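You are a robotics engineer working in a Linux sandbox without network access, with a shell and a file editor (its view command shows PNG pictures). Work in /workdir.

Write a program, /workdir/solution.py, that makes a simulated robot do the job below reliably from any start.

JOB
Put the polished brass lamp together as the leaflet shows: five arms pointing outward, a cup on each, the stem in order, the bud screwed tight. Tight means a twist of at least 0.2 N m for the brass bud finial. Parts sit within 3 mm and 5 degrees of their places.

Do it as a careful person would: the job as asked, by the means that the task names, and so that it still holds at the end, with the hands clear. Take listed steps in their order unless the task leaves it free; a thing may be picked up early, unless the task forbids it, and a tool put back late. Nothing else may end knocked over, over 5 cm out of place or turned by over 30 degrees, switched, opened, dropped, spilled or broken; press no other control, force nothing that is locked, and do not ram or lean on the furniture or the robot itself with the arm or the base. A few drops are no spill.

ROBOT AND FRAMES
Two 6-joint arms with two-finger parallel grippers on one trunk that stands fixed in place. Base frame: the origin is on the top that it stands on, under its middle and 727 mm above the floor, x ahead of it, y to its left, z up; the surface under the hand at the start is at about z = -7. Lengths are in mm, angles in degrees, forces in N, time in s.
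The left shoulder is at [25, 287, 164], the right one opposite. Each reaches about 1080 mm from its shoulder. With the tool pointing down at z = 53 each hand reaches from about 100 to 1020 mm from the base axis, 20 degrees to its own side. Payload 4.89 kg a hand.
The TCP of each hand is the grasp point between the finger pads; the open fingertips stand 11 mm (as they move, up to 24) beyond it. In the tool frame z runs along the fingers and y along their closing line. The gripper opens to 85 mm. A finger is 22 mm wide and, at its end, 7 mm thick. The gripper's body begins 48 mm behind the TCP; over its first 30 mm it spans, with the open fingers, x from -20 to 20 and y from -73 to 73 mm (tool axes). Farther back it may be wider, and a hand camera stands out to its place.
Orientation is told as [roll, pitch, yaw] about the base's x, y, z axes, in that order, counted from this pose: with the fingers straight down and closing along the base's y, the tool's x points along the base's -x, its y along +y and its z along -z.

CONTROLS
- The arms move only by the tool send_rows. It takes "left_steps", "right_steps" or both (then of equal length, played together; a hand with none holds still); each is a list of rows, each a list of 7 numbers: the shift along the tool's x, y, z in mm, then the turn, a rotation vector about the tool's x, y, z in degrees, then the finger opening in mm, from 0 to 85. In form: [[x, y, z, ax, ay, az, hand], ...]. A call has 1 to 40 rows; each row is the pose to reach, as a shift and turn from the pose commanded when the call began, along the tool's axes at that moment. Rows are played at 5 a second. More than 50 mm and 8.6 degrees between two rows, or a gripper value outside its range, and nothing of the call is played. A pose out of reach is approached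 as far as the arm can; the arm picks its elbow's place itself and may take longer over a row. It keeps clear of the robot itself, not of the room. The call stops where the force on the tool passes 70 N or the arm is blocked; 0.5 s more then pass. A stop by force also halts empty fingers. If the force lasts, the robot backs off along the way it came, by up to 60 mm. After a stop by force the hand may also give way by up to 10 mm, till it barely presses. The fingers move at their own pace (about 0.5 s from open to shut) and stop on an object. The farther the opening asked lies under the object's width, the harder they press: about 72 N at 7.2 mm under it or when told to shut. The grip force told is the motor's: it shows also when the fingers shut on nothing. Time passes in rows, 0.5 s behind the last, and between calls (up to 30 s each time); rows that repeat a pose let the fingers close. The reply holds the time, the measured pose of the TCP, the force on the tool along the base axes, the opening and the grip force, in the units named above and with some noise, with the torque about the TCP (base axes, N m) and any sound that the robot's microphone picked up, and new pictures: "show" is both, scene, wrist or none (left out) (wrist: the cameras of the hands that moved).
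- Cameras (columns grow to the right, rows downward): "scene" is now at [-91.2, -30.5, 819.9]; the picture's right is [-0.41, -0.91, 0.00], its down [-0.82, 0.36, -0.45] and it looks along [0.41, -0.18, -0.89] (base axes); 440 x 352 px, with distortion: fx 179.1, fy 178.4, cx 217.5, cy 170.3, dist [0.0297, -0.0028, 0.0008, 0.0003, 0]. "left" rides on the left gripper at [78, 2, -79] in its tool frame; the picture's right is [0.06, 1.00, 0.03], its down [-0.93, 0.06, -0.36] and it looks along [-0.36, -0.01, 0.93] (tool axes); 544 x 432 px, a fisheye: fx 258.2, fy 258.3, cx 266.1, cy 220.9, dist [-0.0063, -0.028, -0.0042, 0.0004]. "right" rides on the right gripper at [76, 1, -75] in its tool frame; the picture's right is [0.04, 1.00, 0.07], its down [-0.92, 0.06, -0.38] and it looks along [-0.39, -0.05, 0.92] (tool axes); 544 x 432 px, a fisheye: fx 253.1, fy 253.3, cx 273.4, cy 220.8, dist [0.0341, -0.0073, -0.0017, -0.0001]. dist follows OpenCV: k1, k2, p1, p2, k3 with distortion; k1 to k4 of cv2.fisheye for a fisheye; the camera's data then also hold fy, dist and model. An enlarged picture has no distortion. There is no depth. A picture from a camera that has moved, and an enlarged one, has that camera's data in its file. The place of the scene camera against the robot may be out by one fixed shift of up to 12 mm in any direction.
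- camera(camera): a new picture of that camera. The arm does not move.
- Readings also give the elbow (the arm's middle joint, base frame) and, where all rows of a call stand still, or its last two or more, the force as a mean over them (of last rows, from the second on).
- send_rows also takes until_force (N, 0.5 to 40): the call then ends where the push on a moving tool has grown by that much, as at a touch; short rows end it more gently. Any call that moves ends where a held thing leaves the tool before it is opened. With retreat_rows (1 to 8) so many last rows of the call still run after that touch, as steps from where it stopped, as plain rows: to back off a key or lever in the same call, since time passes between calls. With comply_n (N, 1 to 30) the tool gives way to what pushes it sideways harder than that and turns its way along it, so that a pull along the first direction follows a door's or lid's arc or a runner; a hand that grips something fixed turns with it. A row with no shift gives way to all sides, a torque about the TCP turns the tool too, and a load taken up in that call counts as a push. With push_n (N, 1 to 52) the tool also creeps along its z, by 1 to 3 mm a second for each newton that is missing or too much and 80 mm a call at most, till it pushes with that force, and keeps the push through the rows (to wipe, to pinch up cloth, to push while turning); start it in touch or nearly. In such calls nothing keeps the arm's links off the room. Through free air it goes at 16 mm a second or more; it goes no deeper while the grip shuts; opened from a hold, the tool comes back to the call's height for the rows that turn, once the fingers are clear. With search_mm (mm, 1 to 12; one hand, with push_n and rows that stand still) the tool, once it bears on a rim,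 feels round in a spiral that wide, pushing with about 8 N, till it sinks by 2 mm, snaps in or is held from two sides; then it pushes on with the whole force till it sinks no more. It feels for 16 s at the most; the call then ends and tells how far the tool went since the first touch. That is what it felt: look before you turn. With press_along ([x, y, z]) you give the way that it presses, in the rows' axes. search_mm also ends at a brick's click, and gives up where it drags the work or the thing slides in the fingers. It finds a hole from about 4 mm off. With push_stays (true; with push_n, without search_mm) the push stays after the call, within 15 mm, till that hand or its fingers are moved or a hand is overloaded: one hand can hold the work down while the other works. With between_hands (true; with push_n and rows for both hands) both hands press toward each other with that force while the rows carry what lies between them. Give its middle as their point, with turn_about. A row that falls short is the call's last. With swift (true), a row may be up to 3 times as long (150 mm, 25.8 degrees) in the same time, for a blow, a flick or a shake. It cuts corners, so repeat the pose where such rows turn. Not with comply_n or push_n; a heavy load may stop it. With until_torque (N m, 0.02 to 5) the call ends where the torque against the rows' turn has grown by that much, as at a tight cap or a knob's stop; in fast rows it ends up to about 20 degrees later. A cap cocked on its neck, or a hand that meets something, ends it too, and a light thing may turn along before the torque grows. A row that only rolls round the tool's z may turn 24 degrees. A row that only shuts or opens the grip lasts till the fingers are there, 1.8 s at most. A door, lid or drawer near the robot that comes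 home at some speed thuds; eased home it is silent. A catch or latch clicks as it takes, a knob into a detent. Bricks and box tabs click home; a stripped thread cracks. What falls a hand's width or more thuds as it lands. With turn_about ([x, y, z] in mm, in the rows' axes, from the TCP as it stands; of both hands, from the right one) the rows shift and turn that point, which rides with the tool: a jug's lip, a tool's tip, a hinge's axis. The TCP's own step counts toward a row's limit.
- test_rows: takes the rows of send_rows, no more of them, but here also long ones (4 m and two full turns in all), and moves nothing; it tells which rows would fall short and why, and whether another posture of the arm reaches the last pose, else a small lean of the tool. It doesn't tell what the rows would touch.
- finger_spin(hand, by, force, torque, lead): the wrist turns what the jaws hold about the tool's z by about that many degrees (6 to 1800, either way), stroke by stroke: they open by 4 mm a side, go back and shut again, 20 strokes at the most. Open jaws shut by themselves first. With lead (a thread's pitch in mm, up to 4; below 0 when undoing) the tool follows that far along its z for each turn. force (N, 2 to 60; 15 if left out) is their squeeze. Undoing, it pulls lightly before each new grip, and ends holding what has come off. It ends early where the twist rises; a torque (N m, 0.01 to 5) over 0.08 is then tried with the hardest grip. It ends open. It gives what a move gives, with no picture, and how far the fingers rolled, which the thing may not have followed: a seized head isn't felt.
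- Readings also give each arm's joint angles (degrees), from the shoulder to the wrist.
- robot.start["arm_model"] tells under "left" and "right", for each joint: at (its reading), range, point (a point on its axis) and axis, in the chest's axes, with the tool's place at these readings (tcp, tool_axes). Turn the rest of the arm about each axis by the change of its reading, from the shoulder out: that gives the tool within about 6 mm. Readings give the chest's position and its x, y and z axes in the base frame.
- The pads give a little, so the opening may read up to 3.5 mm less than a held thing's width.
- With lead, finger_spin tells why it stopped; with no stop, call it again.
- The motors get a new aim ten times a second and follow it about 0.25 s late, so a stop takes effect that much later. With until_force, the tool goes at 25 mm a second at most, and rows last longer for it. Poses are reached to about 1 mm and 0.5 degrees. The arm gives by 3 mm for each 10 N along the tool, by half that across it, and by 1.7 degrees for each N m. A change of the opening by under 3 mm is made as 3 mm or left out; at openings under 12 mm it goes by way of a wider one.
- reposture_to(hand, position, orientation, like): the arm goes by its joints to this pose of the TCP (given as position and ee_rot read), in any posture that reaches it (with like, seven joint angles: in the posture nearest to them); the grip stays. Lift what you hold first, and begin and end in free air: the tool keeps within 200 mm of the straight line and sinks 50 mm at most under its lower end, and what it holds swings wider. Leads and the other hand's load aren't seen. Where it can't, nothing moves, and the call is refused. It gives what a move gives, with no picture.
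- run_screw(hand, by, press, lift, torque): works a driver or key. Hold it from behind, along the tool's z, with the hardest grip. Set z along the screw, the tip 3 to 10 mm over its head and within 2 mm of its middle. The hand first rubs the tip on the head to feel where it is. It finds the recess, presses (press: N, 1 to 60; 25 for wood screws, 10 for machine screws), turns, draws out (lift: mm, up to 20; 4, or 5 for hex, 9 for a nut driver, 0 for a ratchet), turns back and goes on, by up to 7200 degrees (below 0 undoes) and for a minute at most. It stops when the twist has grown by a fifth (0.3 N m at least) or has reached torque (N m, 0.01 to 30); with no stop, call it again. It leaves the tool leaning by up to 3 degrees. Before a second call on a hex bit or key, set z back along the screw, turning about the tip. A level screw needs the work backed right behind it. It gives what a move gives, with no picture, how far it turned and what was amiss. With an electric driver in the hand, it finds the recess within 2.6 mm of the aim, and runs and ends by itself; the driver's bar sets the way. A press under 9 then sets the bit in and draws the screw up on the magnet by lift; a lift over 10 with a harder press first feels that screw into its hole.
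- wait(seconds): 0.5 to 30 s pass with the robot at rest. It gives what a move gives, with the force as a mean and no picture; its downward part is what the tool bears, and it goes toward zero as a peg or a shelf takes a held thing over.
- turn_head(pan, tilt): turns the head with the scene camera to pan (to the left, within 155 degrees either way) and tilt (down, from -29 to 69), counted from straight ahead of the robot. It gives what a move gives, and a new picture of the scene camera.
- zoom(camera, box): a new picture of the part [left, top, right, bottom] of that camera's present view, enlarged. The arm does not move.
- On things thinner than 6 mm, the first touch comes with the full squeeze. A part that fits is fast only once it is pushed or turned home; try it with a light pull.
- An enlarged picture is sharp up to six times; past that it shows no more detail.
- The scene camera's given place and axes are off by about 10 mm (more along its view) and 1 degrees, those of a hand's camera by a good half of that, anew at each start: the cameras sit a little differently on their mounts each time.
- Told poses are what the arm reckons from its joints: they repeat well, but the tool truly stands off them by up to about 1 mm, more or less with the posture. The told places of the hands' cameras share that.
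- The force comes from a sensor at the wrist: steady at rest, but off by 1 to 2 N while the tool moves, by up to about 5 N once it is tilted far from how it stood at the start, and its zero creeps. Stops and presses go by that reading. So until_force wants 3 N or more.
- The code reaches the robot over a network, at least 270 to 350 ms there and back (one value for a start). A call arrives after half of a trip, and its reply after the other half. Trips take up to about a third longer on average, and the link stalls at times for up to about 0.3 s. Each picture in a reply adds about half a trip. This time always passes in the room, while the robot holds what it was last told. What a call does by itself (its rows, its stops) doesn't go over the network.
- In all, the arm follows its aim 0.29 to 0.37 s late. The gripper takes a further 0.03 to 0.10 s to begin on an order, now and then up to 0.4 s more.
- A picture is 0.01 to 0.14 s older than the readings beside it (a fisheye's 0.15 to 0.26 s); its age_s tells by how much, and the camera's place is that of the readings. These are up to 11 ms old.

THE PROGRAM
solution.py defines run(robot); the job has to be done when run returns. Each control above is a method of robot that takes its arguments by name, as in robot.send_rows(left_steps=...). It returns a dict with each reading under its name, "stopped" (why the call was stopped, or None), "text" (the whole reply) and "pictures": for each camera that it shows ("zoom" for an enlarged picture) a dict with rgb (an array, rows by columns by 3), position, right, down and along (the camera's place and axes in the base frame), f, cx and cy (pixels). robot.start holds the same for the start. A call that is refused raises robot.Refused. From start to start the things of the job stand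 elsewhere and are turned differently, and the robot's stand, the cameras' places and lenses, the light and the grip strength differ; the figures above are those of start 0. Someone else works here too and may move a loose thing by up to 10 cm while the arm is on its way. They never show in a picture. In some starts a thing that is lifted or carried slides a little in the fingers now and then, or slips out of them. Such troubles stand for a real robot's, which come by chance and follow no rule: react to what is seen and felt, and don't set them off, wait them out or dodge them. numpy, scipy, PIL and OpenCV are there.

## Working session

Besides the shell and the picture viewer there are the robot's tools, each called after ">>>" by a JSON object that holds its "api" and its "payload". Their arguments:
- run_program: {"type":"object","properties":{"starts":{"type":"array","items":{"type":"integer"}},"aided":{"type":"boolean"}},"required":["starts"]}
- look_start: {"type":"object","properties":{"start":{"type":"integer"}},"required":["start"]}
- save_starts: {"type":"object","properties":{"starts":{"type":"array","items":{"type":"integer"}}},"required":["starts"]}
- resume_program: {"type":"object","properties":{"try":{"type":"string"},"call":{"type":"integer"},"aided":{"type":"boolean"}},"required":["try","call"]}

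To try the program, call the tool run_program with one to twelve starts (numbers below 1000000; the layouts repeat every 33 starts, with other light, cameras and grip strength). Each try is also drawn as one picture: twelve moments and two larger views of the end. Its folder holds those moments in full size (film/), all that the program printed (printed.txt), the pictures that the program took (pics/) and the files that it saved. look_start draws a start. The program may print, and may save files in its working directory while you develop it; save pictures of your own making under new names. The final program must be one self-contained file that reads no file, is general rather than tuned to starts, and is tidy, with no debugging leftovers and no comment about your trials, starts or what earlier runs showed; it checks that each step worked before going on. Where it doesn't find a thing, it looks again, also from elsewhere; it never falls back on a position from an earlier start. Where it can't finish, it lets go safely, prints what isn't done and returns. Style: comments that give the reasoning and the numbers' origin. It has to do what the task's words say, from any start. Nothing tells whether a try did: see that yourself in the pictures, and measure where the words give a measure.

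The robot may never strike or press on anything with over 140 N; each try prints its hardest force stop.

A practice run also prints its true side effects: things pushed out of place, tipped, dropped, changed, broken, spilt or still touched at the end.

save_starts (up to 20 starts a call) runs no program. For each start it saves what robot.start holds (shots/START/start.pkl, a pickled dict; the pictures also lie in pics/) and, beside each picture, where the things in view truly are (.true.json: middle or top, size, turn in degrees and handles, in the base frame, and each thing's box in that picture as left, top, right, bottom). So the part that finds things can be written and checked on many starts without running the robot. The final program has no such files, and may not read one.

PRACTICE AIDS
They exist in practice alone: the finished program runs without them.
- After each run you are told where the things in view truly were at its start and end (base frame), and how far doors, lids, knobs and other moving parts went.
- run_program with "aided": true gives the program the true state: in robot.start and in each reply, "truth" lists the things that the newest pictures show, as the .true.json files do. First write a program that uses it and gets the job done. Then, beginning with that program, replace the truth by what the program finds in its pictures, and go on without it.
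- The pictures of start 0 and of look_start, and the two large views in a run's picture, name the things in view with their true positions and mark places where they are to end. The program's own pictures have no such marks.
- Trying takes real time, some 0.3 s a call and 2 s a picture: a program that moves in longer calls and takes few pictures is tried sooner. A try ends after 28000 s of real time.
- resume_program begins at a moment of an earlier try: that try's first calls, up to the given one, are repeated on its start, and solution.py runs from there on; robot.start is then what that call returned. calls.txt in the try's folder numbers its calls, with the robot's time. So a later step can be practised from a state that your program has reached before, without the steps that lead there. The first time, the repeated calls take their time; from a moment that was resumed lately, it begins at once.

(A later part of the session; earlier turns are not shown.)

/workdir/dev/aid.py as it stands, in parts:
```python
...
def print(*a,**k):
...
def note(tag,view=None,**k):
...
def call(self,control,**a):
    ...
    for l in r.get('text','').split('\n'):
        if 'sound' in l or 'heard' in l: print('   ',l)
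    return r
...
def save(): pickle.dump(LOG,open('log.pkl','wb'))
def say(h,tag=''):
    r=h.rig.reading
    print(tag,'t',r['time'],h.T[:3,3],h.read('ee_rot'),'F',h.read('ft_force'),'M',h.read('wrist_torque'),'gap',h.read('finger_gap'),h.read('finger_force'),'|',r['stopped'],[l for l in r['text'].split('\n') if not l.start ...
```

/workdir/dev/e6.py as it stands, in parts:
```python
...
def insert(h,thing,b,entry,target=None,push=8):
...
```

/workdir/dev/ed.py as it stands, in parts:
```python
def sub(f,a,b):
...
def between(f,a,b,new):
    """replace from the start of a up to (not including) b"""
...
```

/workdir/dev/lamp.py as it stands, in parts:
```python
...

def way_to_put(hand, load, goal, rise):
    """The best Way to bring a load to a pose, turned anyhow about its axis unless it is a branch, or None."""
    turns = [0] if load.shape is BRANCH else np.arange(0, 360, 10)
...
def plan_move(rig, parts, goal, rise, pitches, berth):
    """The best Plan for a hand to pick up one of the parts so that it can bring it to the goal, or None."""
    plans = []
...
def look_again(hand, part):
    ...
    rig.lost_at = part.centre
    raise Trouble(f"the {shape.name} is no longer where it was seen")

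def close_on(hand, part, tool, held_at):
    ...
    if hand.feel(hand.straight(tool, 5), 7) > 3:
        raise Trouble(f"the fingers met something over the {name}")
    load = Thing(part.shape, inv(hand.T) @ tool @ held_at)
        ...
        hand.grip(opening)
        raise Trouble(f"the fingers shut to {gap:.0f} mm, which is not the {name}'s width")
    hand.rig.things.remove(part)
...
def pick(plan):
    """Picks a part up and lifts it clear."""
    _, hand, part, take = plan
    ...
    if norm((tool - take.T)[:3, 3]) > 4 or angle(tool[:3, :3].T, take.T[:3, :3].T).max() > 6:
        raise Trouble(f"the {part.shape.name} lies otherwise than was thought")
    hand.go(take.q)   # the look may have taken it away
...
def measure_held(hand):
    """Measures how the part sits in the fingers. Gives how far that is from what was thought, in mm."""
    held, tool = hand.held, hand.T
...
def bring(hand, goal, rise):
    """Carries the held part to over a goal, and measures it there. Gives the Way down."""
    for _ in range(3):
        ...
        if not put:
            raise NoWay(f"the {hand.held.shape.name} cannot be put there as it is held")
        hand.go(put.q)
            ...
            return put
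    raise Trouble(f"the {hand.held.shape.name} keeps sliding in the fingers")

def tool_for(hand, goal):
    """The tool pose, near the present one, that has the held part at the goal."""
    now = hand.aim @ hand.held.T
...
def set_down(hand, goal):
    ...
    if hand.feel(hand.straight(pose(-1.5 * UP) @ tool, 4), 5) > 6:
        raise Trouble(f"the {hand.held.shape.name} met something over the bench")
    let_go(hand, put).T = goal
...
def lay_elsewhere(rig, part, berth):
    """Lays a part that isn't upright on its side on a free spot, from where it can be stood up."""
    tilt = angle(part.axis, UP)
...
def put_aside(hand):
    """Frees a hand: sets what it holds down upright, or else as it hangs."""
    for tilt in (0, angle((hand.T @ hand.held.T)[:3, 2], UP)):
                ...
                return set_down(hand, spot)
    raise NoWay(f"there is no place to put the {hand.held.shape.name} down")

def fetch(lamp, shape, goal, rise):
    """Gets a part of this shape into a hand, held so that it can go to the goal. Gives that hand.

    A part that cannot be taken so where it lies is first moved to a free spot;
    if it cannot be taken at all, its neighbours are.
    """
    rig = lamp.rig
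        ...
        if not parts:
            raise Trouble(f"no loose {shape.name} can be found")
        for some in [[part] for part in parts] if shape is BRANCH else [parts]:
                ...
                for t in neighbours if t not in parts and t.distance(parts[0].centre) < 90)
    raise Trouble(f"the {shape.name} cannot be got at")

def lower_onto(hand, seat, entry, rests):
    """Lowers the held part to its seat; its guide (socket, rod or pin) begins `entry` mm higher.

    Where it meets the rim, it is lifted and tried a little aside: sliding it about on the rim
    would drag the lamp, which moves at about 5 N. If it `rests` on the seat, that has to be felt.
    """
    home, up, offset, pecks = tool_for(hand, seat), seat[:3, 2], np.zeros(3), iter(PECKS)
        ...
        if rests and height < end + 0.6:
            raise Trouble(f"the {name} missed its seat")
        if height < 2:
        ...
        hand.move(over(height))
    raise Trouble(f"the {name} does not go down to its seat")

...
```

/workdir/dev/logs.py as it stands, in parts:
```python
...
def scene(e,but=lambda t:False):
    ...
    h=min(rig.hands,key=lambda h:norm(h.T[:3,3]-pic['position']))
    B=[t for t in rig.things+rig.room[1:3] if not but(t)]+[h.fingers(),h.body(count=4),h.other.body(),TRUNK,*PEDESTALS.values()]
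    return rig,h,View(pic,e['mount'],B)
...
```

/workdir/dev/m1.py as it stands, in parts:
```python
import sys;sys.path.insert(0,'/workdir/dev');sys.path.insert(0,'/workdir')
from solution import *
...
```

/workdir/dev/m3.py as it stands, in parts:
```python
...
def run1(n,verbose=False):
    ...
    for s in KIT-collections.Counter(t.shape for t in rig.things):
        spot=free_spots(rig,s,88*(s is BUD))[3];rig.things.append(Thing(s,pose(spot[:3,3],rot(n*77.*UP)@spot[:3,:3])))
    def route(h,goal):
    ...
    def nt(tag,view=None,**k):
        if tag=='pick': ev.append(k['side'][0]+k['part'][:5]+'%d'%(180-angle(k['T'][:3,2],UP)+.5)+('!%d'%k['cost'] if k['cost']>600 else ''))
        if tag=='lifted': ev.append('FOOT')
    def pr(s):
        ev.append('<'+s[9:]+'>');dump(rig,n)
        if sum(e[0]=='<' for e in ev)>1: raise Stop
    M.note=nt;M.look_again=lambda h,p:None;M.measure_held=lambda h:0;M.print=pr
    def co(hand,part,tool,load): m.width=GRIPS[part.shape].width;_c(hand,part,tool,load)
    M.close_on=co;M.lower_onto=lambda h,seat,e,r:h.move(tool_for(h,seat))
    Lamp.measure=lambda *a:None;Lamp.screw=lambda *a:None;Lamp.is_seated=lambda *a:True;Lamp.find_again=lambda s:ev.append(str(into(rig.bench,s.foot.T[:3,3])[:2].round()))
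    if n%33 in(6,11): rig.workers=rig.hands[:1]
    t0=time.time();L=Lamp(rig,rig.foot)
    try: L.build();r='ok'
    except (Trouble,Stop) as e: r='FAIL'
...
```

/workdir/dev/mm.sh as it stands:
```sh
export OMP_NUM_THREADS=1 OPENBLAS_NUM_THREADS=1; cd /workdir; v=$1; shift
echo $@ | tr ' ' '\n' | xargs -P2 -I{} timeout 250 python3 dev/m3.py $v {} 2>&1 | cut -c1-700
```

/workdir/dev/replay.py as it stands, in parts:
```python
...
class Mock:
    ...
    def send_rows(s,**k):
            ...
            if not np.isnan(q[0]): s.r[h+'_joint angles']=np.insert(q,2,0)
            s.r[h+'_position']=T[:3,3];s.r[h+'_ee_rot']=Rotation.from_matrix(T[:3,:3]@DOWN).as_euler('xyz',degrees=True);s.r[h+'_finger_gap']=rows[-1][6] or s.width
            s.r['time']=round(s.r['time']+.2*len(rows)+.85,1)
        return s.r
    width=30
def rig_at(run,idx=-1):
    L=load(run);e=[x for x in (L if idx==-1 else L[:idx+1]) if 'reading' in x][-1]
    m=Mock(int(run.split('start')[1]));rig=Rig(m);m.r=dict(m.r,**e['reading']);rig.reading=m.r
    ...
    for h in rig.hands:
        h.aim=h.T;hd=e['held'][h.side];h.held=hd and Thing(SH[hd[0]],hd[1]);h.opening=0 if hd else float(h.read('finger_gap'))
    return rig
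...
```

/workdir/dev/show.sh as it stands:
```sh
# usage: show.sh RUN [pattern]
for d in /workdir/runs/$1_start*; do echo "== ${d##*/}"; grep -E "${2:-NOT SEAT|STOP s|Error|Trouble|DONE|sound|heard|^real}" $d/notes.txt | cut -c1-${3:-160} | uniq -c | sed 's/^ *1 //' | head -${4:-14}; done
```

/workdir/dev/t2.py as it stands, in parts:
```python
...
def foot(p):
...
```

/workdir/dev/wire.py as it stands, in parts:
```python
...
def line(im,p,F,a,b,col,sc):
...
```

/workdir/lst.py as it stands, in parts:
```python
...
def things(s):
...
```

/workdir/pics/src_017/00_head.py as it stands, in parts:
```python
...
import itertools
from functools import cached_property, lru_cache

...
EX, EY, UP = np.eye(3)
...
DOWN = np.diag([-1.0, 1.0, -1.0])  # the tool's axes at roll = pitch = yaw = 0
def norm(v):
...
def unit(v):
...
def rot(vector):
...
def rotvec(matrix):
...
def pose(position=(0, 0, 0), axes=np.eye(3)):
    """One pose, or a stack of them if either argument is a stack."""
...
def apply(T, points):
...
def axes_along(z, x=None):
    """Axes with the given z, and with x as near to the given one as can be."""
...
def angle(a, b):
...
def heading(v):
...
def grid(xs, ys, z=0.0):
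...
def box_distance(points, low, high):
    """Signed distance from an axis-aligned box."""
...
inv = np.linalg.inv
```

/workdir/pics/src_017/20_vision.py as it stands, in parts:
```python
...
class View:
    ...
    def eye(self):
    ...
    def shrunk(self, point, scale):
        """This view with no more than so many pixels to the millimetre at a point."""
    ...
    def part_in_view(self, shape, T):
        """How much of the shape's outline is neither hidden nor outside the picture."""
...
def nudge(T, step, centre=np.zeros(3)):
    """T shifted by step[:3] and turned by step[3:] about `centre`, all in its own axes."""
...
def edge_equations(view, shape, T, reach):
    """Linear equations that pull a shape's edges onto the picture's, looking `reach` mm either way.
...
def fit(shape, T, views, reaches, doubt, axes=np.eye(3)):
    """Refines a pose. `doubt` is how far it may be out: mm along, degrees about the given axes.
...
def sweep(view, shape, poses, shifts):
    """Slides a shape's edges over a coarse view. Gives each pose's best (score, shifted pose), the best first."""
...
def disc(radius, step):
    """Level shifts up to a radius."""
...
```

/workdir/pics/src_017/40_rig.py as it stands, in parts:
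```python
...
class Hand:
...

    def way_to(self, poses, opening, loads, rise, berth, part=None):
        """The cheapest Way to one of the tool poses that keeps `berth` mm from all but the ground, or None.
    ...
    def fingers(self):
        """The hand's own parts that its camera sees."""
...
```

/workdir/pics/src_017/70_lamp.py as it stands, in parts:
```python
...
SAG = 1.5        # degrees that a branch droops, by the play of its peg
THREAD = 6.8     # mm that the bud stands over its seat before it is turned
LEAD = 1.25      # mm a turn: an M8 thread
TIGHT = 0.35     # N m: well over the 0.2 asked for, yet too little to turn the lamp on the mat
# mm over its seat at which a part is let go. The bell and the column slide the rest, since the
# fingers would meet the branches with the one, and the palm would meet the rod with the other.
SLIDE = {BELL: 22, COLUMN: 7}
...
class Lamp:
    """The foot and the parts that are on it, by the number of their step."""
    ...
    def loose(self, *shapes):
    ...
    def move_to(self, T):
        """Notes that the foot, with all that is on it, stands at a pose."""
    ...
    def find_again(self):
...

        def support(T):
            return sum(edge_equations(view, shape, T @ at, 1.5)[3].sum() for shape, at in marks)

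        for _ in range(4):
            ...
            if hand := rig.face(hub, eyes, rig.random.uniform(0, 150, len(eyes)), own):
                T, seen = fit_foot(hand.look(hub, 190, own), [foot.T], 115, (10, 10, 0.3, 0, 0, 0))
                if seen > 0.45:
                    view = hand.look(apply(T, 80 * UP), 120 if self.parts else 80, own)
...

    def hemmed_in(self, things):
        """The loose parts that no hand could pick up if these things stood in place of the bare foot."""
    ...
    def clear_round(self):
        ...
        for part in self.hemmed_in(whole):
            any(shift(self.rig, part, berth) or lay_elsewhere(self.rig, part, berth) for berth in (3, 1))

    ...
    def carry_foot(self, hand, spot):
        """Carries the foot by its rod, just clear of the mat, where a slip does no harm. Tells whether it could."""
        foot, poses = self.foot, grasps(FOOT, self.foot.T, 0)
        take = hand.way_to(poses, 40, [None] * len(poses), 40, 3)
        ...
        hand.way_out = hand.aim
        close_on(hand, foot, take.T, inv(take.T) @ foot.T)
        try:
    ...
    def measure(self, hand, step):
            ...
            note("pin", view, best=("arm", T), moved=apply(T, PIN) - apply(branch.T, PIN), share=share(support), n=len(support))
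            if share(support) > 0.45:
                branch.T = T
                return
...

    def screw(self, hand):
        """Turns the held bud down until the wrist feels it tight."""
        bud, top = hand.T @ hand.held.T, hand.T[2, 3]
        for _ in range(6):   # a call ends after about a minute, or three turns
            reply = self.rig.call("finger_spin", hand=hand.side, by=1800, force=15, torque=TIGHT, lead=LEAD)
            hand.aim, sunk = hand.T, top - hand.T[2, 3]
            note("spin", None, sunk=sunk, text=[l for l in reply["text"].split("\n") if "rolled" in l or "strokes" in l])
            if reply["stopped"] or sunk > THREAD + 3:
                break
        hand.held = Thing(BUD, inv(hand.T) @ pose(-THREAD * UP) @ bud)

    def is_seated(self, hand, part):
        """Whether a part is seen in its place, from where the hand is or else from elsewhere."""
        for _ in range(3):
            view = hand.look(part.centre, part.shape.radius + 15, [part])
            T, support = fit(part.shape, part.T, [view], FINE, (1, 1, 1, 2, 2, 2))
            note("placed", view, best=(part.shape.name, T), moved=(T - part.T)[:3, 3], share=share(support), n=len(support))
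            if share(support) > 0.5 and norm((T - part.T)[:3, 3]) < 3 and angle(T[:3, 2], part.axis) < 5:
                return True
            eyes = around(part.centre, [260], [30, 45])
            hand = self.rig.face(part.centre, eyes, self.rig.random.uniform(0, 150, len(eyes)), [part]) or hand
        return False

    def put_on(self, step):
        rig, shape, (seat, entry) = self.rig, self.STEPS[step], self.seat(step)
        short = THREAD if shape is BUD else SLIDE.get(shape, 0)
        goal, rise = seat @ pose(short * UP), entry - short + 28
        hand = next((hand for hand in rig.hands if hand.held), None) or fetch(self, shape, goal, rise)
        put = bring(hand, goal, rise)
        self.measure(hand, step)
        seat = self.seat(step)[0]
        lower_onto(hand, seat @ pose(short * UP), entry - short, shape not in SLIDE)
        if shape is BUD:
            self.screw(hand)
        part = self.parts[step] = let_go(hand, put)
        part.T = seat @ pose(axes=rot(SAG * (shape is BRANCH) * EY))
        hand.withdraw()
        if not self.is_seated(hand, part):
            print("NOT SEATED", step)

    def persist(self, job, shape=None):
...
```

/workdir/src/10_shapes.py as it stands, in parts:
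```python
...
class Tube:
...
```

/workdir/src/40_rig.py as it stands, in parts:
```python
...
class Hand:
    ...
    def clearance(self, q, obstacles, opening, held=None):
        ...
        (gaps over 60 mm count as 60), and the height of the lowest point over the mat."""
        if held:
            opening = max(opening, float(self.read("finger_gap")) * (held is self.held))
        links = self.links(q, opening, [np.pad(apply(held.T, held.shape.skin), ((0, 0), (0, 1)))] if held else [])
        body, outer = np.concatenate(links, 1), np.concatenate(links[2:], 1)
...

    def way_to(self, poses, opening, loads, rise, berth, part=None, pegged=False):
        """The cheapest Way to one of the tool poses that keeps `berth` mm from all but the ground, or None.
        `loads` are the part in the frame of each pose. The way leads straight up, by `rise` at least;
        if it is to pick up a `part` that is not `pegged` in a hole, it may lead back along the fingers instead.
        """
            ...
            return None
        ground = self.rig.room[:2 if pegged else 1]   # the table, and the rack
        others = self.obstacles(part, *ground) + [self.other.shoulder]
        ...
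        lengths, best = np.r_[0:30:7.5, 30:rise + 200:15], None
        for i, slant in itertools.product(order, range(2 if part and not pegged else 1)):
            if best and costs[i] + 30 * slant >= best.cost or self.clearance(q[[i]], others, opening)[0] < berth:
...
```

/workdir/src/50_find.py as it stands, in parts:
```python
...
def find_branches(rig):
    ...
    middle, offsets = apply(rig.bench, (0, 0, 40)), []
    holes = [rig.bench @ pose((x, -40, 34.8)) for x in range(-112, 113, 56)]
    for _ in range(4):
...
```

```bash
cd /workdir && sed -i 's/(x, -40, 34.8)/(x, -40, 34.5)/' src/50_find.py && cat > src/60_work.py <<'E'

# ----------------------------------------------------------------------------
# Handling the parts.
# ----------------------------------------------------------------------------


class Grip(collections.namedtuple("Grip", "point width inset slack", defaults=[3])):
    """Where a part is held: a `point` where it is `width` (give or take `slack`) wide, `inset` from the fingertips."""

    @property
    def opening(self):
        return min(self.width + 11, 85)


GRIPS = {BRANCH: Grip((4.4, 0, 14.5), 12, 8.5), BELL: Grip((0, 0, 8.5), 40, 5.5), BALL: Grip((0, 0, 14), 38, 8),
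         COLUMN: Grip((0, 0, 48), 30, 8.5), BOWL: Grip((0, 0, 26), 20, 9), COLLAR: Grip((0, 0, 10), 32, 7),
         BUD: Grip((0, 0, 35), 30, 8), CUP: Grip((0, 0, 22), 40, 8.5), FOOT: Grip((0, 0, 235), 8, 18)}
BY_THE_PLATE = Grip(PIN - 2.1 * UP, 17.6, 5.5)   # a fallen branch lies on the face that it is otherwise held by
UPTURNED_CUP = Grip((0, 0, 16.5), 40, 5.5)       # its rim is on the ground

# A pitch leans the hand off the part's axis, with the camera high if positive. These are
# the ones that keep the palm off the rod and the fingers off the parts below, the best first.
TO_FIT = {BRANCH: (-24, -30, -17, -40, 42, 50, -50), BELL: (-38, -44, 58), BALL: (-38, -44, 58),
          COLUMN: (0, -20, 20, -40, 45, -50), BOWL: (0, -15, 15), COLLAR: (0, -15, 15, -30, 30), BUD: (0,),
          CUP: (0, -15, 15, -30, 30, -45, 45)}
TO_STAND = (0, -15, 15, -30, 30, -45, 45, -55, 55, 65, 75)              # for standing a part on the bench
TO_LAY = (90, -90, 70, -70, 110, -110, 50, -50, 135, -135, 125, -125)   # for laying it on its side

FINE = (3, 2, 1.5, 1, 1, 0.7, 0.7)   # mm; how far each round of a fit looks for edges
REACH_TIME = 7.5                     # s from the last look at a part until the fingers are shut on it

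# Where to try next if a part stands flat on a rim. Chamfers catch from about 1.2 mm off.
PECKS = [radius * rot(turn * UP) @ EX for radius in (1.8, 3.4) for turn in (0, 180, 60, 240, 120, 300)]

Plan = collections.namedtuple("Plan", "cost hand part pitch take")


def grasps(grip, T, pitch, turns=np.arange(0, 360, 15)):
    """Tool poses that hold a part with this pitch, from the given sides."""
    axes = T[:3, :3] @ rot(np.outer(turns, UP)) @ rot(pitch * EY) @ DOWN
    # Leaning pads take the part near their lower corner, which keeps that corner off the ground.
    across = np.clip(-2 * axes[:, 2, 0], -1, 1) * (11 - grip.inset)
    return pose(apply(T, grip.point), axes) @ pose(-np.outer(across, EX) - (fingertip(grip.width) - grip.inset) * UP)


def way_to_take(hand, part, pitch, berth, opening=None):
    """The best Way to pick a part up with this pitch, or None. With no pitch, it is pinched anyhow round its middle."""
    shape, grip, ends = part.shape, GRIPS[part.shape], [part.T]
    if shape in TWO_ENDED:
        ends.append(nudge(part.T, np.r_[0, 0, 0, 180 * EX], shape.centre))
    elif shape is CUP and angle(part.axis, UP) > 150:
        grip = UPTURNED_CUP
    elif shape is BRANCH and not part.pegged:
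        grip = BY_THE_PLATE
    if pitch is None:
        grip = Grip(shape.centre, 2 * shape.radius, 6, 2 * shape.radius - 12)
        pairs = [(tool, part.T) for lean in (0, -20, 20, -40, 40)
                 for tool in grasps(grip, pose(part.centre - shape.centre), lean)]
    elif part.pegged:
        pairs = [(tool, part.T) for tool in grasps(grip, part.T, pitch, [180 * (pitch < 0)])]
    else:   # the sides are counted from the highest one
        pairs = [(tool, T) for T in ends for tool in grasps(grip, T, pitch, heading(T[2]) + np.arange(0, 360, 15))]
    loads = [Thing(shape, inv(tool) @ T, grip=grip) for tool, T in pairs]
    return hand.way_to(np.array(pairs)[:, 0], opening or grip.opening, loads, 40, berth, part)


def way_to_put(hand, load, goal, rise, pegged=False):
    """The best Way to bring a load to a pose, turned anyhow about its axis unless it is a branch, or None."""
    turns = [0] if load.shape is BRANCH else np.arange(0, 360, 10)
    poses = goal @ pose(axes=rot(np.outer(turns, UP))) @ inv(load.T)
    return hand.way_to(poses, load.grip.opening - 2, [load] * len(poses), rise, 0.3)


def plan_move(rig, parts, goal, rise, pitches, berth):
    """The best Plan for a hand to pick up one of the parts so that it can bring it to the goal, or None."""
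    plans = []
    for rank, pitch in enumerate(pitches):
        for hand in rig.workers:
            takes = [(take, part) for part in parts if (take := way_to_take(hand, part, pitch, berth))]
            if takes:
                take, part = min(takes, key=lambda pair: pair[0].cost)
                with rig.without(part):
                    if put := way_to_put(hand, take.load, goal, rise):
                        plans.append(Plan(take.cost + put.cost + 10 * rank, hand, part, pitch, take))
        if any(plan.cost < 250 + 100 * rank for plan in plans):   # good enough
            break
    return min(plans, key=lambda plan: plan.cost, default=None)


def look_again(hand, part):
    """Measures a loose part anew, from elsewhere if need be. Gives how far it has moved; forgets it if it is gone."""
    rig, shape, before = hand.rig, part.shape, part.centre
    for attempt in range(3):
        if attempt:
            eyes = around(before, [240], [50, 65])
            hand = rig.face(before, eyes, rig.random.uniform(0, 150, len(eyes)), [part])
            if not hand:
                break
        view = hand.look(before, shape.radius + 25, [part])
        raised = height_over_ground(rig.bench, apply(part.T, shape.skin)).min() > 10   # in the rack or on the lamp
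        if raised:
            T, support = fit(shape, part.T, [view], FINE, (2, 2, 0.03, 2, 2, 2))
        else:
            T, support = fit_lying(rig.bench, shape, part.T, [view], lean=5 * (1 < angle(part.axis, UP) < 179))
        note("again", view, best=(shape.name, T), moved=apply(T, shape.centre) - part.centre, share=share(support), in_view=view.part_in_view(shape, T))
        if share(support) > (0.45 if shape is BRANCH else 0.62):
            part.T = T
            return part.centre - before
        if not raised and (near := recognise(rig, hand.look(before, shape.radius + 55, [part]), before, 45, [shape], [part])):
            part.T = near.T
            return part.centre - before
        if view.part_in_view(shape, part.T) > 0.7 and attempt:
            break
    rig.lose(part)
    raise Trouble(f"the {shape.name} is no longer where it was seen")


def close_on(hand, part, tool, load):
    """Feels its way down to a tool pose and shuts the fingers on the part, which is the `load` in that frame."""
    name, opening = part.shape.name, hand.opening
    if hand.feel(hand.straight(tool, 5), 7) > 3:
        raise Trouble(f"the fingers met something over the {name}")
    load = Thing(part.shape, inv(hand.T) @ tool @ load.T, grip=load.grip)
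    gap = hand.grip(0)
    note("gripped", None, gap=gap, F=hand.read("ft_force"), off=(inv(tool) @ hand.T)[:3, 3])
    if abs(gap - load.grip.width) > load.grip.slack:
        hand.grip(opening)
        raise Trouble(f"the fingers shut to {gap:.0f} mm, which is not the {name}'s width")
    hand.rig.things.remove(part)
    hand.held = load


def pick(plan):
    """Picks a part up and lifts it clear."""
    _, hand, part, pitch, take = plan
    note("pick", None, side=hand.side, part=part.shape.name, T=take.T, out=take.out, cost=plan.cost, pitch=pitch)
    rig, grasp, hand.opening = hand.rig, inv(part.T) @ take.T, take.opening
    hand.go(take.q)
    moved, tool = look_again(hand, part), part.T @ grasp
    if norm(moved) > 4 or angle(tool[:3, :3].T, take.T[:3, :3].T).max() > 6:
        # A round part on its side may creep on for minutes. It is then met farther on, with the jaws wide.
        since = rig.reading["time"]
        speed = 1 / (rig.call("wait", seconds=2)["time"] - since) * look_again(hand, part) * (1, 1, 0)
        note("speed", None, v=speed)
        rolling = norm(speed) > 0.6
        part.T = pose(rolling * REACH_TIME * speed) @ part.T
        take = rolling and way_to_take(hand, part, pitch, 1, 85) or way_to_take(hand, part, pitch, 1)
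        if not take:
            raise Trouble(f"the {part.shape.name} lies otherwise than was thought")
        tool, hand.opening = take.T, take.opening
    hand.go(take.q)   # the look may have taken it away
    hand.way_out = pose(take.out) @ tool
    hand.move(hand.way_out)
    close_on(hand, part, tool, take.load)
    hand.withdraw()


def side_on(branch):
    """Places to see a branch from the side, and what each one costs for being off square."""
    eyes = around(branch.centre, [300, 420, 540], [15, 32],
                  heading(branch.T[:, 0]) + np.add.outer((90, -90), (-44, -22, 0, 22, 44)).ravel())
    return eyes, 400 * (1 - np.abs(unit(eyes - branch.centre) @ branch.T[:3, 1])) + 0.5 * norm(eyes - branch.centre)


def measure_held(hand):
    """Measures how the part sits in the fingers. Gives how far that is from what was thought, in mm."""
    rig, held, tool = hand.rig, hand.held, hand.T
    shape, axes, thought = held.shape, tool[:3, :3], Thing(held.shape, tool @ held.T)
    centre, pinch = thought.centre, apply(thought.T, held.grip.point)
    # The pads leave it free only to slide along them and to swing about the closing line.
    swung = pose(pinch, rot(np.outer(np.arange(-90, 91, 3), axes[:, 1]))) @ pose(-pinch) @ thought.T

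    def search(view, slides, doubt):
        guesses = [thought.T] + [T for _, T in sweep(view.shrunk(centre, 1.2), shape, swung, slides)[:3]]
        fits = [fit(shape, T, [view], FINE[1:], doubt, axes) for T in guesses]
        return max(fits, key=lambda f: share(f[1]) + 0.08 * (f is fits[0]))   # a change has to be plain

    view, slides = hand.look(centre, shape.radius + 15, [held]), disc(20, 1) @ axes.T[[0, 2, 1]]
    if held.grip is not GRIPS[BRANCH]:
        T, support = search(view, slides, (1, 0.5, 1, 1, 3, 1))
    elif hand.other in rig.workers and rig.face(centre, *side_on(thought), hands=[hand.other], beside=True):
        # The hand's own camera sees a branch end on, so the other one measures it. The two
        # arms' reckonings differ by up to 1.5 mm: only what goes beyond that is a slide.
        side_view = hand.other.look(centre, shape.radius + 25, [held])
        T, support = search(side_view, slides, (2, 0.5, 2, 0.5, 3, 0.5))
        slid = apply(T, held.grip.point) - pinch
        note("side", side_view, best=(shape.name, T), moved=slid, turn=rotvec(T[:3, :3] @ thought.T[:3, :3].T) @ axes, share=share(support), n=len(support))
        T = pose(-min(norm(slid), 1.5) * unit(slid)) @ T if share(support) > 0.4 else thought.T
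        T, support = fit(shape, T, [view], FINE[3:], (0.2, 0.5, 0.2, 0.5, 0.2, 0.5), axes)
    else:   # end on, only a slide straight down can be told from a swing
        swung = swung[26:35]
        T, support = search(view, np.outer(np.arange(-12, 3), UP), (0.4, 0.5, 0.4, 0.5, 1, 0.5))
    note("held", view, best=(shape.name, T), moved=(apply(T, shape.centre) - centre) @ axes, turn=rotvec(T[:3, :3] @ thought.T[:3, :3].T) @ axes, share=share(support), gap=hand.read("finger_gap"))
    before, held.T = apply(held.T, shape.skin), inv(tool) @ T
    return norm(apply(held.T, shape.skin) - before).max()


def bring(hand, goal, rise):
    """Carries the held part to over a goal, and measures it there. Gives the Way down."""
    for _ in range(3):
        put = way_to_put(hand, hand.held, goal, rise)
        if not put:
            raise NoWay(f"the {hand.held.shape.name} cannot be put there as it is held")
        hand.go(put.q)
        if measure_held(hand) < 2.5:
            hand.way_out = hand.aim
            return put
    raise Trouble(f"the {hand.held.shape.name} keeps sliding in the fingers")


def tool_for(hand, goal):
    """The tool pose, near the present one, that has the held part at the goal."""
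    now = hand.aim @ hand.held.T
    if hand.held.shape is not BRANCH:
        goal = pose(goal[:3, 3], axes_along(goal[:3, 2], now[:3, 0]))
    return goal @ inv(hand.held.T)


def lower_onto(hand, seat, entry, rests=True):
    """Lowers the held part to its seat; its guide (socket, rod or pin) begins `entry` mm higher.

    Where it meets the rim, it is lifted and tried a little aside: sliding it about on the rim
    would drag the lamp, which moves at about 5 N. If it `rests` on the seat, that has to be felt.
    """
    home, up, pecks = tool_for(hand, seat), seat[:3, 2], itertools.cycle(PECKS @ seat[:3, :3].T)
    name, end, offset, entered = hand.held.shape.name, -3.5 * rests, np.zeros(3), None

    def over(height):
        return pose(offset + height * up) @ home

    height = entry + 4
    hand.move(over(height), 20)
    free = hand.read("ft_force")
    for _ in range(len(PECKS) + 1):
        if height > entry - 4:
            height = hand.feel(hand.straight(over(max(entry - 7, end)), 1.5), 6) + max(entry - 7, end)
        if height < entry - 4:   # on the guide, where a firmer push overcomes any binding
            entered = offset if entered is None else entered
            height = hand.feel(hand.straight(over(end), 4), 16) + end
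        push = (hand.read("ft_force") - free) * (1, 1, 0)
        note("peck", None, height=height, entry=entry, offset=offset, F=hand.read("ft_force") - free, at=(hand.T - over(height))[:2, 3])
        if rests and height < end + 0.6:
            raise Trouble(f"the {name} missed its seat")
        if height < 2:
            return hand.move(over(height))   # takes the push off
        if norm(push) > 0.8:   # a chamfer or the guide's flank shows the way
            offset = offset + 0.6 * unit(push)
        else:   # flat on the rim, or on the narrow step where the rod's thread ends
            offset = next(pecks) if entered is None else entered + 0.8 * unit(next(pecks))
        hand.move(pose((height + 2.5 - (hand.aim - home)[:3, 3] @ up) * up) @ hand.aim)
        height += 2.5
        hand.move(over(height))
    raise Trouble(f"the {name} does not go down to its seat")


def let_go(hand, put, T):
    """Opens the fingers and leaves the part, which is expected to come to rest at the pose T. Gives the part."""
    part, hand.held = Thing(hand.held.shape, T), None
    hand.rig.things.append(part)
    hand.grip(put.opening)
    return part


def set_down(hand, goal):
    """Puts the held part on the bench, or a branch into the rack."""
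    put = bring(hand, goal, 45)
    tool = tool_for(hand, goal)
    hand.move(pose(put.out) @ tool)
    if Thing(hand.held.shape, goal).pegged:
        lower_onto(hand, goal, PEG)
    elif hand.feel(hand.straight(pose(-1.5 * UP) @ tool, 4), 5) > 3 + hand.held.grip.slack:
        raise Trouble(f"the {hand.held.shape.name} met something over the bench")
    let_go(hand, put, goal)
    hand.withdraw()


def free_spots(rig, shape, axes=None):
    """Poses with room all round for a part, upright or else lying like `axes`: the roomiest and handiest first."""
    if shape is BRANCH and axes is None:
        return [hole for hole in rig.holes if all(t.distance(apply(hole, 10 * UP)) > 10 for t in rig.things)]
    plan = grid(np.arange(-110, 251, 20), np.arange(-760, 301, 20)).reshape(-1, 3)
    plan = plan[np.abs(box_distance(plan[:, :2], MAT.low[:2], MAT.high[:2])) >= 40]
    spots = apply(rig.bench, plan)
    spots[:, 2] -= height_over_ground(rig.bench, spots)
    room = np.min([t.distance(spots + z * UP) - 50 * (t.shape is FOOT)   # the branches will stand out over it
                   for t in rig.room[1:] + rig.things + [TRUNK] for z in (15, 100)], 0)
    stretch = np.abs([norm(spots - hand.shoulder.T[:3, 3]) - 560 for hand in rig.workers])
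    costs = 3 * np.maximum(110 - room, 0) + 0.3 * stretch.mean(0) + rig.whims(len(spots))
    costs[room < max(55, shape.radius + 15)] = np.inf
    ways, poses = [np.eye(3)] if axes is None else rot(np.outer(np.arange(0, 360, 60), UP)) @ axes, []
    for _ in range(8):
        if np.isfinite(costs).any():
            spot = spots[costs.argmin()]
            costs[norm(spots - spot) < 90] = np.inf
            poses += [pose(spot - np.r_[way[:2] @ shape.centre, (shape.skin @ way[2]).min()], way) for way in ways]
    return poses


def shift(rig, part, berth, axes=None, wanted=lambda moved: True):
    """Moves a part to a free spot where it is `wanted`, upright or lying. Tells whether there was a way to."""
    pitches = [pitch for pitch in (TO_STAND if axes is None else TO_LAY)
               if any(way_to_take(hand, part, pitch, berth) for hand in rig.workers)]
    with rig.without(part):
        spots = free_spots(rig, part.shape, axes) if pitches else []
    for spot in spots:
        plan = plan_move(rig, [part], spot, 45, pitches, berth)
        with rig.without(part):
            good = plan and wanted(Thing(part.shape, spot))
        if good:
            pick(plan)
            set_down(plan.hand, spot)
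            return True
    return False


def lay_elsewhere(rig, part, berth):
    """Lays a part that isn't upright on its side on a free spot, from where it can be stood up."""
    tilt = angle(part.axis, UP)
    if tilt < 30 or tilt > 150 and part.shape in TWO_ENDED:
        return False
    return shift(rig, part, berth, part.T[:3, :3] if tilt < 130 else rot(90 * EX),
                 lambda moved: any(way_to_take(hand, moved, pitch, BERTH) for hand in rig.workers for pitch in (45, -45)))


def put_aside(hand):
    """Frees a hand: sets what it holds down upright, or else as it hangs."""
    for axes in (None, (hand.T @ hand.held.T)[:3, :3]):
        for spot in free_spots(hand.rig, hand.held.shape, axes):
            if way_to_put(hand, hand.held, spot, 45):
                return set_down(hand, spot)
    raise NoWay(f"there is no place to put the {hand.held.shape.name} down")


def lift_out(rig, part):
    """Gets a small part out of a corner where no proper grip reaches it. Tells whether there was a way to."""
    for hand in rig.workers if part.shape.radius < 37 else []:
        if take := way_to_take(hand, part, None, 1):
            pick(Plan(take.cost, hand, part, None, take))
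            put_aside(hand)
            return True
    return False


def move_away(rig, part, wanted=lambda moved: True):
    """Moves a part to a free spot, in the best way that there is. Tells whether there is one."""
    return any(shift(rig, part, berth, None, wanted) or lay_elsewhere(rig, part, berth)
               for berth in (3, 1)) or lift_out(rig, part)


def fetch(lamp, shape, goal, rise):
    """Gets a part of this shape into a hand, held so that it can go to the goal. Gives that hand.

    A part that cannot be taken so where it lies is first moved to a free spot;
    if it cannot be taken at all, its neighbours are.
    """
    rig = lamp.rig

    def direct(*parts, berth=3):
        return plan_move(rig, parts, goal, rise, TO_FIT[shape], berth)

    for berth in (3, 3, 3, 1, 1, 1):
        # Those nearest to the lamp come first, as it grows over them.
        parts = sorted(lamp.loose(shape), key=lambda part: norm((part.T - lamp.foot.T)[:2, 3]))
        if not parts:
            raise Trouble(f"no loose {shape.name} can be found")
        for some in [[part] for part in parts] if shape is BRANCH else [parts]:
            if plan := direct(*some, berth=berth):
                pick(plan)
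                return plan.hand
        if not any(move_away(rig, part, direct) for part in parts):
            neighbours = sorted(lamp.loose(*STEM, BUD, CUP), key=lambda t: t.distance(parts[0].centre))
            any(move_away(rig, t) for t in neighbours if t not in parts and t.distance(parts[0].centre) < 90)
    if not parts[0].pegged:   # it may have been seen wrongly, or have rolled on
        rig.lose(parts[0])
    raise Trouble(f"the {shape.name} cannot be got at")
E
cat > /tmp/p2.py <<'E'
import sys;sys.path.insert(0,'/workdir/dev')
from ed import *
sub(6,"def way_to_put(hand, load, goal, rise, pegged=False):","def way_to_put(hand, load, goal, rise):")
sub(4,", part=None, pegged=False):",", part=None):")
sub(4,"that is not `pegged` in a hole","that stands in no hole")
sub(4,"2 if pegged else 1","2 if part and part.pegged else 1")
sub(4,"part and not pegged","part and not part.pegged")
sub(4,'''        if held:
            opening = max(opening, float(self.read("finger_gap")) * (held is self.held))
''','''        if held:
            opening = max(opening, held.grip.width)
''')
sub(7,'''            any(shift(self.rig, part, berth) or lay_elsewhere(self.rig, part, berth) for berth in (3, 1))''','''            move_away(self.rig, part)''')
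sub(7,"grasps(FOOT, self.foot.T, 0)","grasps(GRIPS[FOOT], self.foot.T, 0)")
sub(7,"close_on(hand, foot, take.T, inv(take.T) @ foot.T)","close_on(hand, foot, take.T, Thing(FOOT, inv(take.T) @ foot.T, grip=GRIPS[FOOT]))")
sub(7,"if share(support) > 0.45:\n                branch.T","if share(support) > 0.5:\n                branch.T")
between(7,"                if seen > 0.45:","    def hemmed_in",'''                view = hand.look(apply(T, 80 * UP), 130 if self.parts else 80, own)
                turns = sorted(range(-180, 180, 2), key=abs)   # of turns that look alike, the least is taken
                supports = np.array([support(T @ pose(axes=rot(turn * UP))) for turn in turns])
                T = T @ pose(axes=rot(turns[np.argmax(supports * (1 - np.abs(turns) / 1000))] * UP))
                view.blockers += [Thing(t.shape, T @ inv(foot.T) @ t.T) for t in own[1:]]
                T, seen = fit(FOOT, T, [view], FINE, (2, 2, 0.03, 0, 0, 1))
                note("refound", view, best=("foot", T), moved=(T - foot.T)[:3, 3], share=share(seen))
                if share(seen) > 0.55:
                    return self.move_to(T)
        raise Trouble("the lamp cannot be found again")

''')
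sub(7,"T, seen = fit_foot(hand.look(hub, 190, own), [foot.T], 115, (10, 10, 0.3, 0, 0, 0))","T, _ = fit_foot(hand.look(hub, 190, own), [foot.T], 115, (10, 10, 0.03, 0, 0, 0))")
sub(7,'''                turns = sorted(range(-180, 180, 2), key=abs)   # of turns that look alike, the least is taken
                supports = np.array([support(T @ pose(axes=rot(turn * UP))) for turn in turns])
                T = T @ pose(axes=rot(turns[np.argmax(supports * (1 - np.abs(turns) / 1000))] * UP))
''','''                T = T @ pose(axes=rot(max(range(-180, 180, 2), key=support) * UP))
''')
sub(7,'''        def support(T):
            return sum(edge_equations(view, shape, T @ at, 1.5)[3].sum() for shape, at in marks)
''','''        def support(turn):   # of turns that look alike, the least is the likeliest
            return (1 - abs(turn) / 1000) * sum(
                edge_equations(view, shape, T @ pose(axes=rot(turn * UP)) @ at, 1.5)[3].sum() for shape, at in marks)
''')
between(7,"    def screw(self",None,'''    def screw(self, hand):
        """Turns the held bud down until the wrist feels it tight. If it binds short of its seat, takes it off again."""
        top, sunk, held, hand.held = hand.T[2, 3], 0, hand.held, None

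        def spin(by, **options):   # a call ends after about a minute, or three turns
            reply = self.rig.call("finger_spin", hand=hand.side, by=by, force=15, lead=LEAD * np.sign(by), **options)
            note("spin", None, sunk=top - hand.T[2, 3], text=[l for l in reply["text"].split("\\n") if "rolled" in l or "strokes" in l])
            hand.aim = hand.T
            return reply["stopped"] or "", top - hand.T[2, 3]

        try:
            for _ in range(8):
                # Well past the thread's end, the whole lamp must be turning along on the mat.
                stopped, sunk = spin(900, torque=TIGHT) if sunk < THREAD + 1 else spin(360, torque=JUST_TIGHT)
                if "rose to the torque" in stopped and sunk > THREAD - 2:
                    return
                if sunk > THREAD + 5:
                    break
            for _ in range(4):
                if sunk > 0 and not spin(-900)[0]:
                    sunk = top - hand.T[2, 3]
            hand.grip(0)
            raise Trouble("the bud did not screw home")
        finally:
            hand.held = held

    def inspect(self, hand, step):
        """Checks that a step's part sits in its place. If not, it counts as loose again."""
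        rig, part, seen_at = self.rig, self.parts[step], None
        shape, centre = part.shape, part.centre
        for attempt in range(3):
            if attempt or shape is BRANCH:
                eyes, costs = side_on(part) if shape is BRANCH else (around(centre, [260], [30, 45]), 0)
                hand = rig.face(centre, eyes, costs + rig.random.uniform(0, 200 * attempt, len(eyes)), [part]) or hand
            view = hand.look(centre, shape.radius + 20, [part])
            raised = sweep(view.shrunk(centre, 1.2), shape, [part.T], np.outer(np.arange(0, 18, 0.7), UP))
            T, support = max((fit(shape, T, [view], FINE, (1, 1, 1, 2, 2, 2)) for _, T in [(0, part.T)] + raised),
                             key=lambda f: share(f[1]))
            note("placed", view, best=(shape.name, T), moved=(T - part.T)[:3, 3], share=share(support), n=len(support))
            if share(support) > 0.48:
                # Its guide leaves it no play sideways, so what counts is its height and its lean.
                if abs((T - part.T)[2, 3]) < 2.3 and norm((T - part.T)[:2, 3]) < 4 and angle(T[:3, 2], part.axis) < 4:
                    return
                seen_at = T
        del self.parts[step]
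        if seen_at is not None:
            part.T = seen_at
            raise Trouble(f"the {shape.name} sits badly")
        rig.lose(part)
        missing = missing_parts(rig)[shape]
        survey(rig, 6)
        if missing_parts(rig)[shape] < missing:
            raise Trouble(f"the {shape.name} fell off")
        print(f"The {shape.name} was felt going home but cannot be made out there.")
        rig.things.append(part)
        self.parts[step] = part

    def put_on(self, step):
        rig, shape, (seat, entry) = self.rig, self.STEPS[step], self.seat(step)
        hand = next((hand for hand in rig.hands if hand.held), rig.workers[0])
        if step not in self.parts:   # else trouble came only after it was let go
            short = THREAD if shape is BUD else SLIDE.get(shape, 0)
            goal, rise = seat @ pose(short * UP), entry - short + 28
            if not hand.held:
                hand = fetch(self, shape, goal, rise)
            put = bring(hand, goal, rise)
            self.measure(hand, step)
            seat = self.seat(step)[0]
            lower_onto(hand, seat @ pose(short * UP), entry - short, shape not in SLIDE)
            if shape is BUD:
                self.screw(hand)
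            self.parts[step] = let_go(hand, put, seat @ pose(axes=rot(SAG * (shape is BRANCH) * EY)))
            hand.withdraw()
        self.inspect(hand, step)
        if shape is BUD:   # the last twist may have turned the lamp
            self.find_again()

    def persist(self, job, shape=None):
        """Does a job, and after trouble tries it other ways. A part of this shape may stay in hand for a second try."""
        rig, kept = self.rig, None
        for attempt in range(14):
            rig.whim = 60 * min(attempt, 5)
            try:
                for hand in rig.hands:
                    hand.withdraw()
                    if hand.held and (hand.held.shape is not shape or hand.held is kept):
                        kept = None
                        put_aside(hand)
                    kept = hand.held or kept
                if rig.lost_at is not None or missing_parts(rig)[shape]:
                    rig.call("wait", seconds=3)   # for what has fallen to settle
                    survey(rig)
                return job()
            except Trouble as trouble:
                print(f"Trouble: {trouble}.")
        raise Trouble("it failed too often")

    def build(self):
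        self.persist(self.give_room)
        self.persist(self.clear_round)
        for step, shape in enumerate(self.STEPS):
            self.persist(partial(self.put_on, step), shape)

    def stand_back(self):
        """Puts down anything that is still in hand, and takes both hands well away from the lamp."""
        whole = Shape("lamp", [Tube(self.foot.T[:3, 3], apply(self.foot.T, 200 * UP), 125)])
        for hand in self.rig.hands:
            for _ in range(3):
                with contextlib.suppress(Trouble):
                    hand.withdraw()
                    if hand.held:
                        put_aside(hand)
                    hand.park(whole, 100)


def run(robot):
    rig, lamp = Rig(robot), None
    try:
        lamp = Lamp(rig, get_bearings(rig))
        find_branches(rig)
        survey(rig)
        lamp.build()
        print("The lamp is together.")
    except Trouble as trouble:
        left = [shape.name for step, shape in enumerate(Lamp.STEPS) if not lamp or step not in lamp.parts]
        print(f"Giving up, as {trouble}. Not put on: {', '.join(left) or 'nothing, but the last check failed'}.")
    if lamp:
        lamp.stand_back()
''')
sub(7,'''TIGHT = 0.35     # N m: well over the 0.2 asked for, yet too little to turn the lamp on the mat
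''','''TIGHT = 0.35     # N m: well over the 0.2 asked for, yet hardly enough to turn the lamp on the mat
JUST_TIGHT = 0.24
''')
sub(0,"cached_property, lru_cache","cached_property, lru_cache, partial")
E
python3 /tmp/p2.py
cat > dev/e9.py <<'E'
_run=run
def run(robot):
    t0=time.time()
    try: _run(robot)
    except Exception: print(traceback.format_exc())
    print('real',time.time()-t0,'cpu',time.process_time())
    save()
E
sed -i "s/if 'sound' in l or 'heard' in l:/if 'sound' in l or 'heard' in l or 'leant' in l:/" dev/aid.py
sed -i 's/h.fingers(),h.body(count=4),h.other.body()/h.gripper(False),h.body(count=4),h.other.gripper(),h.other.body(count=4)/; s/Thing(SH\[hd\[0\]\],hd\[1\])/Thing(SH[hd[0]],hd[1],grip=GRIPS[SH[hd[0]]])/' dev/logs.py dev/replay.py
sed -i 's/NOT SEAT|STOP s|Error|Trouble|DONE|sound|heard/STOP s|Error|Trouble|together|Giving|^The |leant|sound|heard/' dev/show.sh
python3 - <<'E'
s=open('/workdir/dev/m3.py').read()
s=s.replace("free_spots(rig,s,88*(s is BUD))[3]","free_spots(rig,s,rot(88*EX) if s is BUD else None)[3]")
s=s.replace("M.look_again=lambda h,p:None;M.measure_held=lambda h:0","M.look_again=lambda h,p:np.zeros(3);M.measure_held=mh")
s=s.replace("    def pr(s):","""    def mh(h):
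        if h.held.shape is BRANCH:
            t=Thing(BRANCH,h.T@h.held.T)
            if not rig.face(t.centre,*side_on(t),hands=[h.other],beside=True): ev.append('NOSIDE')
        return 0
    def insp(s,h,step):
        p=s.parts[step]
        if p.shape is BRANCH and not rig.face(p.centre,*side_on(p),[p]): ev.append('NOINSP')
    rig.holes=[pose(t.T[:3,3],axes_along(UP,t.T[:3,0])) for t in rig.things if t.shape is BRANCH]
    def pr(s):""")
s=s.replace("m.width=GRIPS[part.shape].width","m.width=load.grip.width").replace("Lamp.is_seated=lambda *a:True","Lamp.inspect=insp").replace("    if n%33 in(6,11): rig.workers=rig.hands[:1]\n","")
s=s.replace("try: L.build();","try: L.build();L.stand_back();").replace("+('!%d'%k['cost'] if k['cost']>600 else '')","+('!%d'%k['cost'] if k['cost']>600 else '')+'!ROUGH'*(k['pitch'] is None)")
open('/workdir/dev/m3.py','w').write(s)
s=open('/workdir/dev/replay.py').read()
s=s.replace("    width=30\n","    width=30\n    def wait(s,seconds): return s.r\n")
open('/workdir/dev/replay.py','w').write(s)
E
sh build.sh dev/aid.py dev/e9.py; sh dev/mm.sh q 22 20 6 11 0 1 2 3 4 5 7 8 9 10 12 13
```

```text
20 ok 18 27s [ -13. -245.]
22 ok 20 59s rcup20!ROUGH [ -13. -203.]
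6 ok 18 35s FOOT [  80. -270.] [  80. -270.]
11 ok 19 30s NOSIDE [  -1. -137.]
0 ok 18 58s ('right', [80, 23, 91, 61, 130, 108], ([], 'self', 60, 'low', 158), [90, -20, 60, 40, 90, 0], ([], 'self', 60, 'low', 489), 'other', [55, -2, 68, 76, 115, 101]) [  13. -182.]
1 ok 19 35s [-108. -243.]
3 ok 18 29s [  11. -266.]
2 ok 19 36s [  12. -233.]
4 ok 17 36s [ -89. -181.]
5 ok 17 48s [ -54. -247.]
7 ok 18 41s [ -93. -254.]
8 ok 17 39s [  21. -160.]
9 ok 17 54s [   9. -213.]
10 ok 17 47s [   4. -198.]
12 ok 17 42s [-133. -237.]
13 ok 18 51s [ -43. -253.]
```

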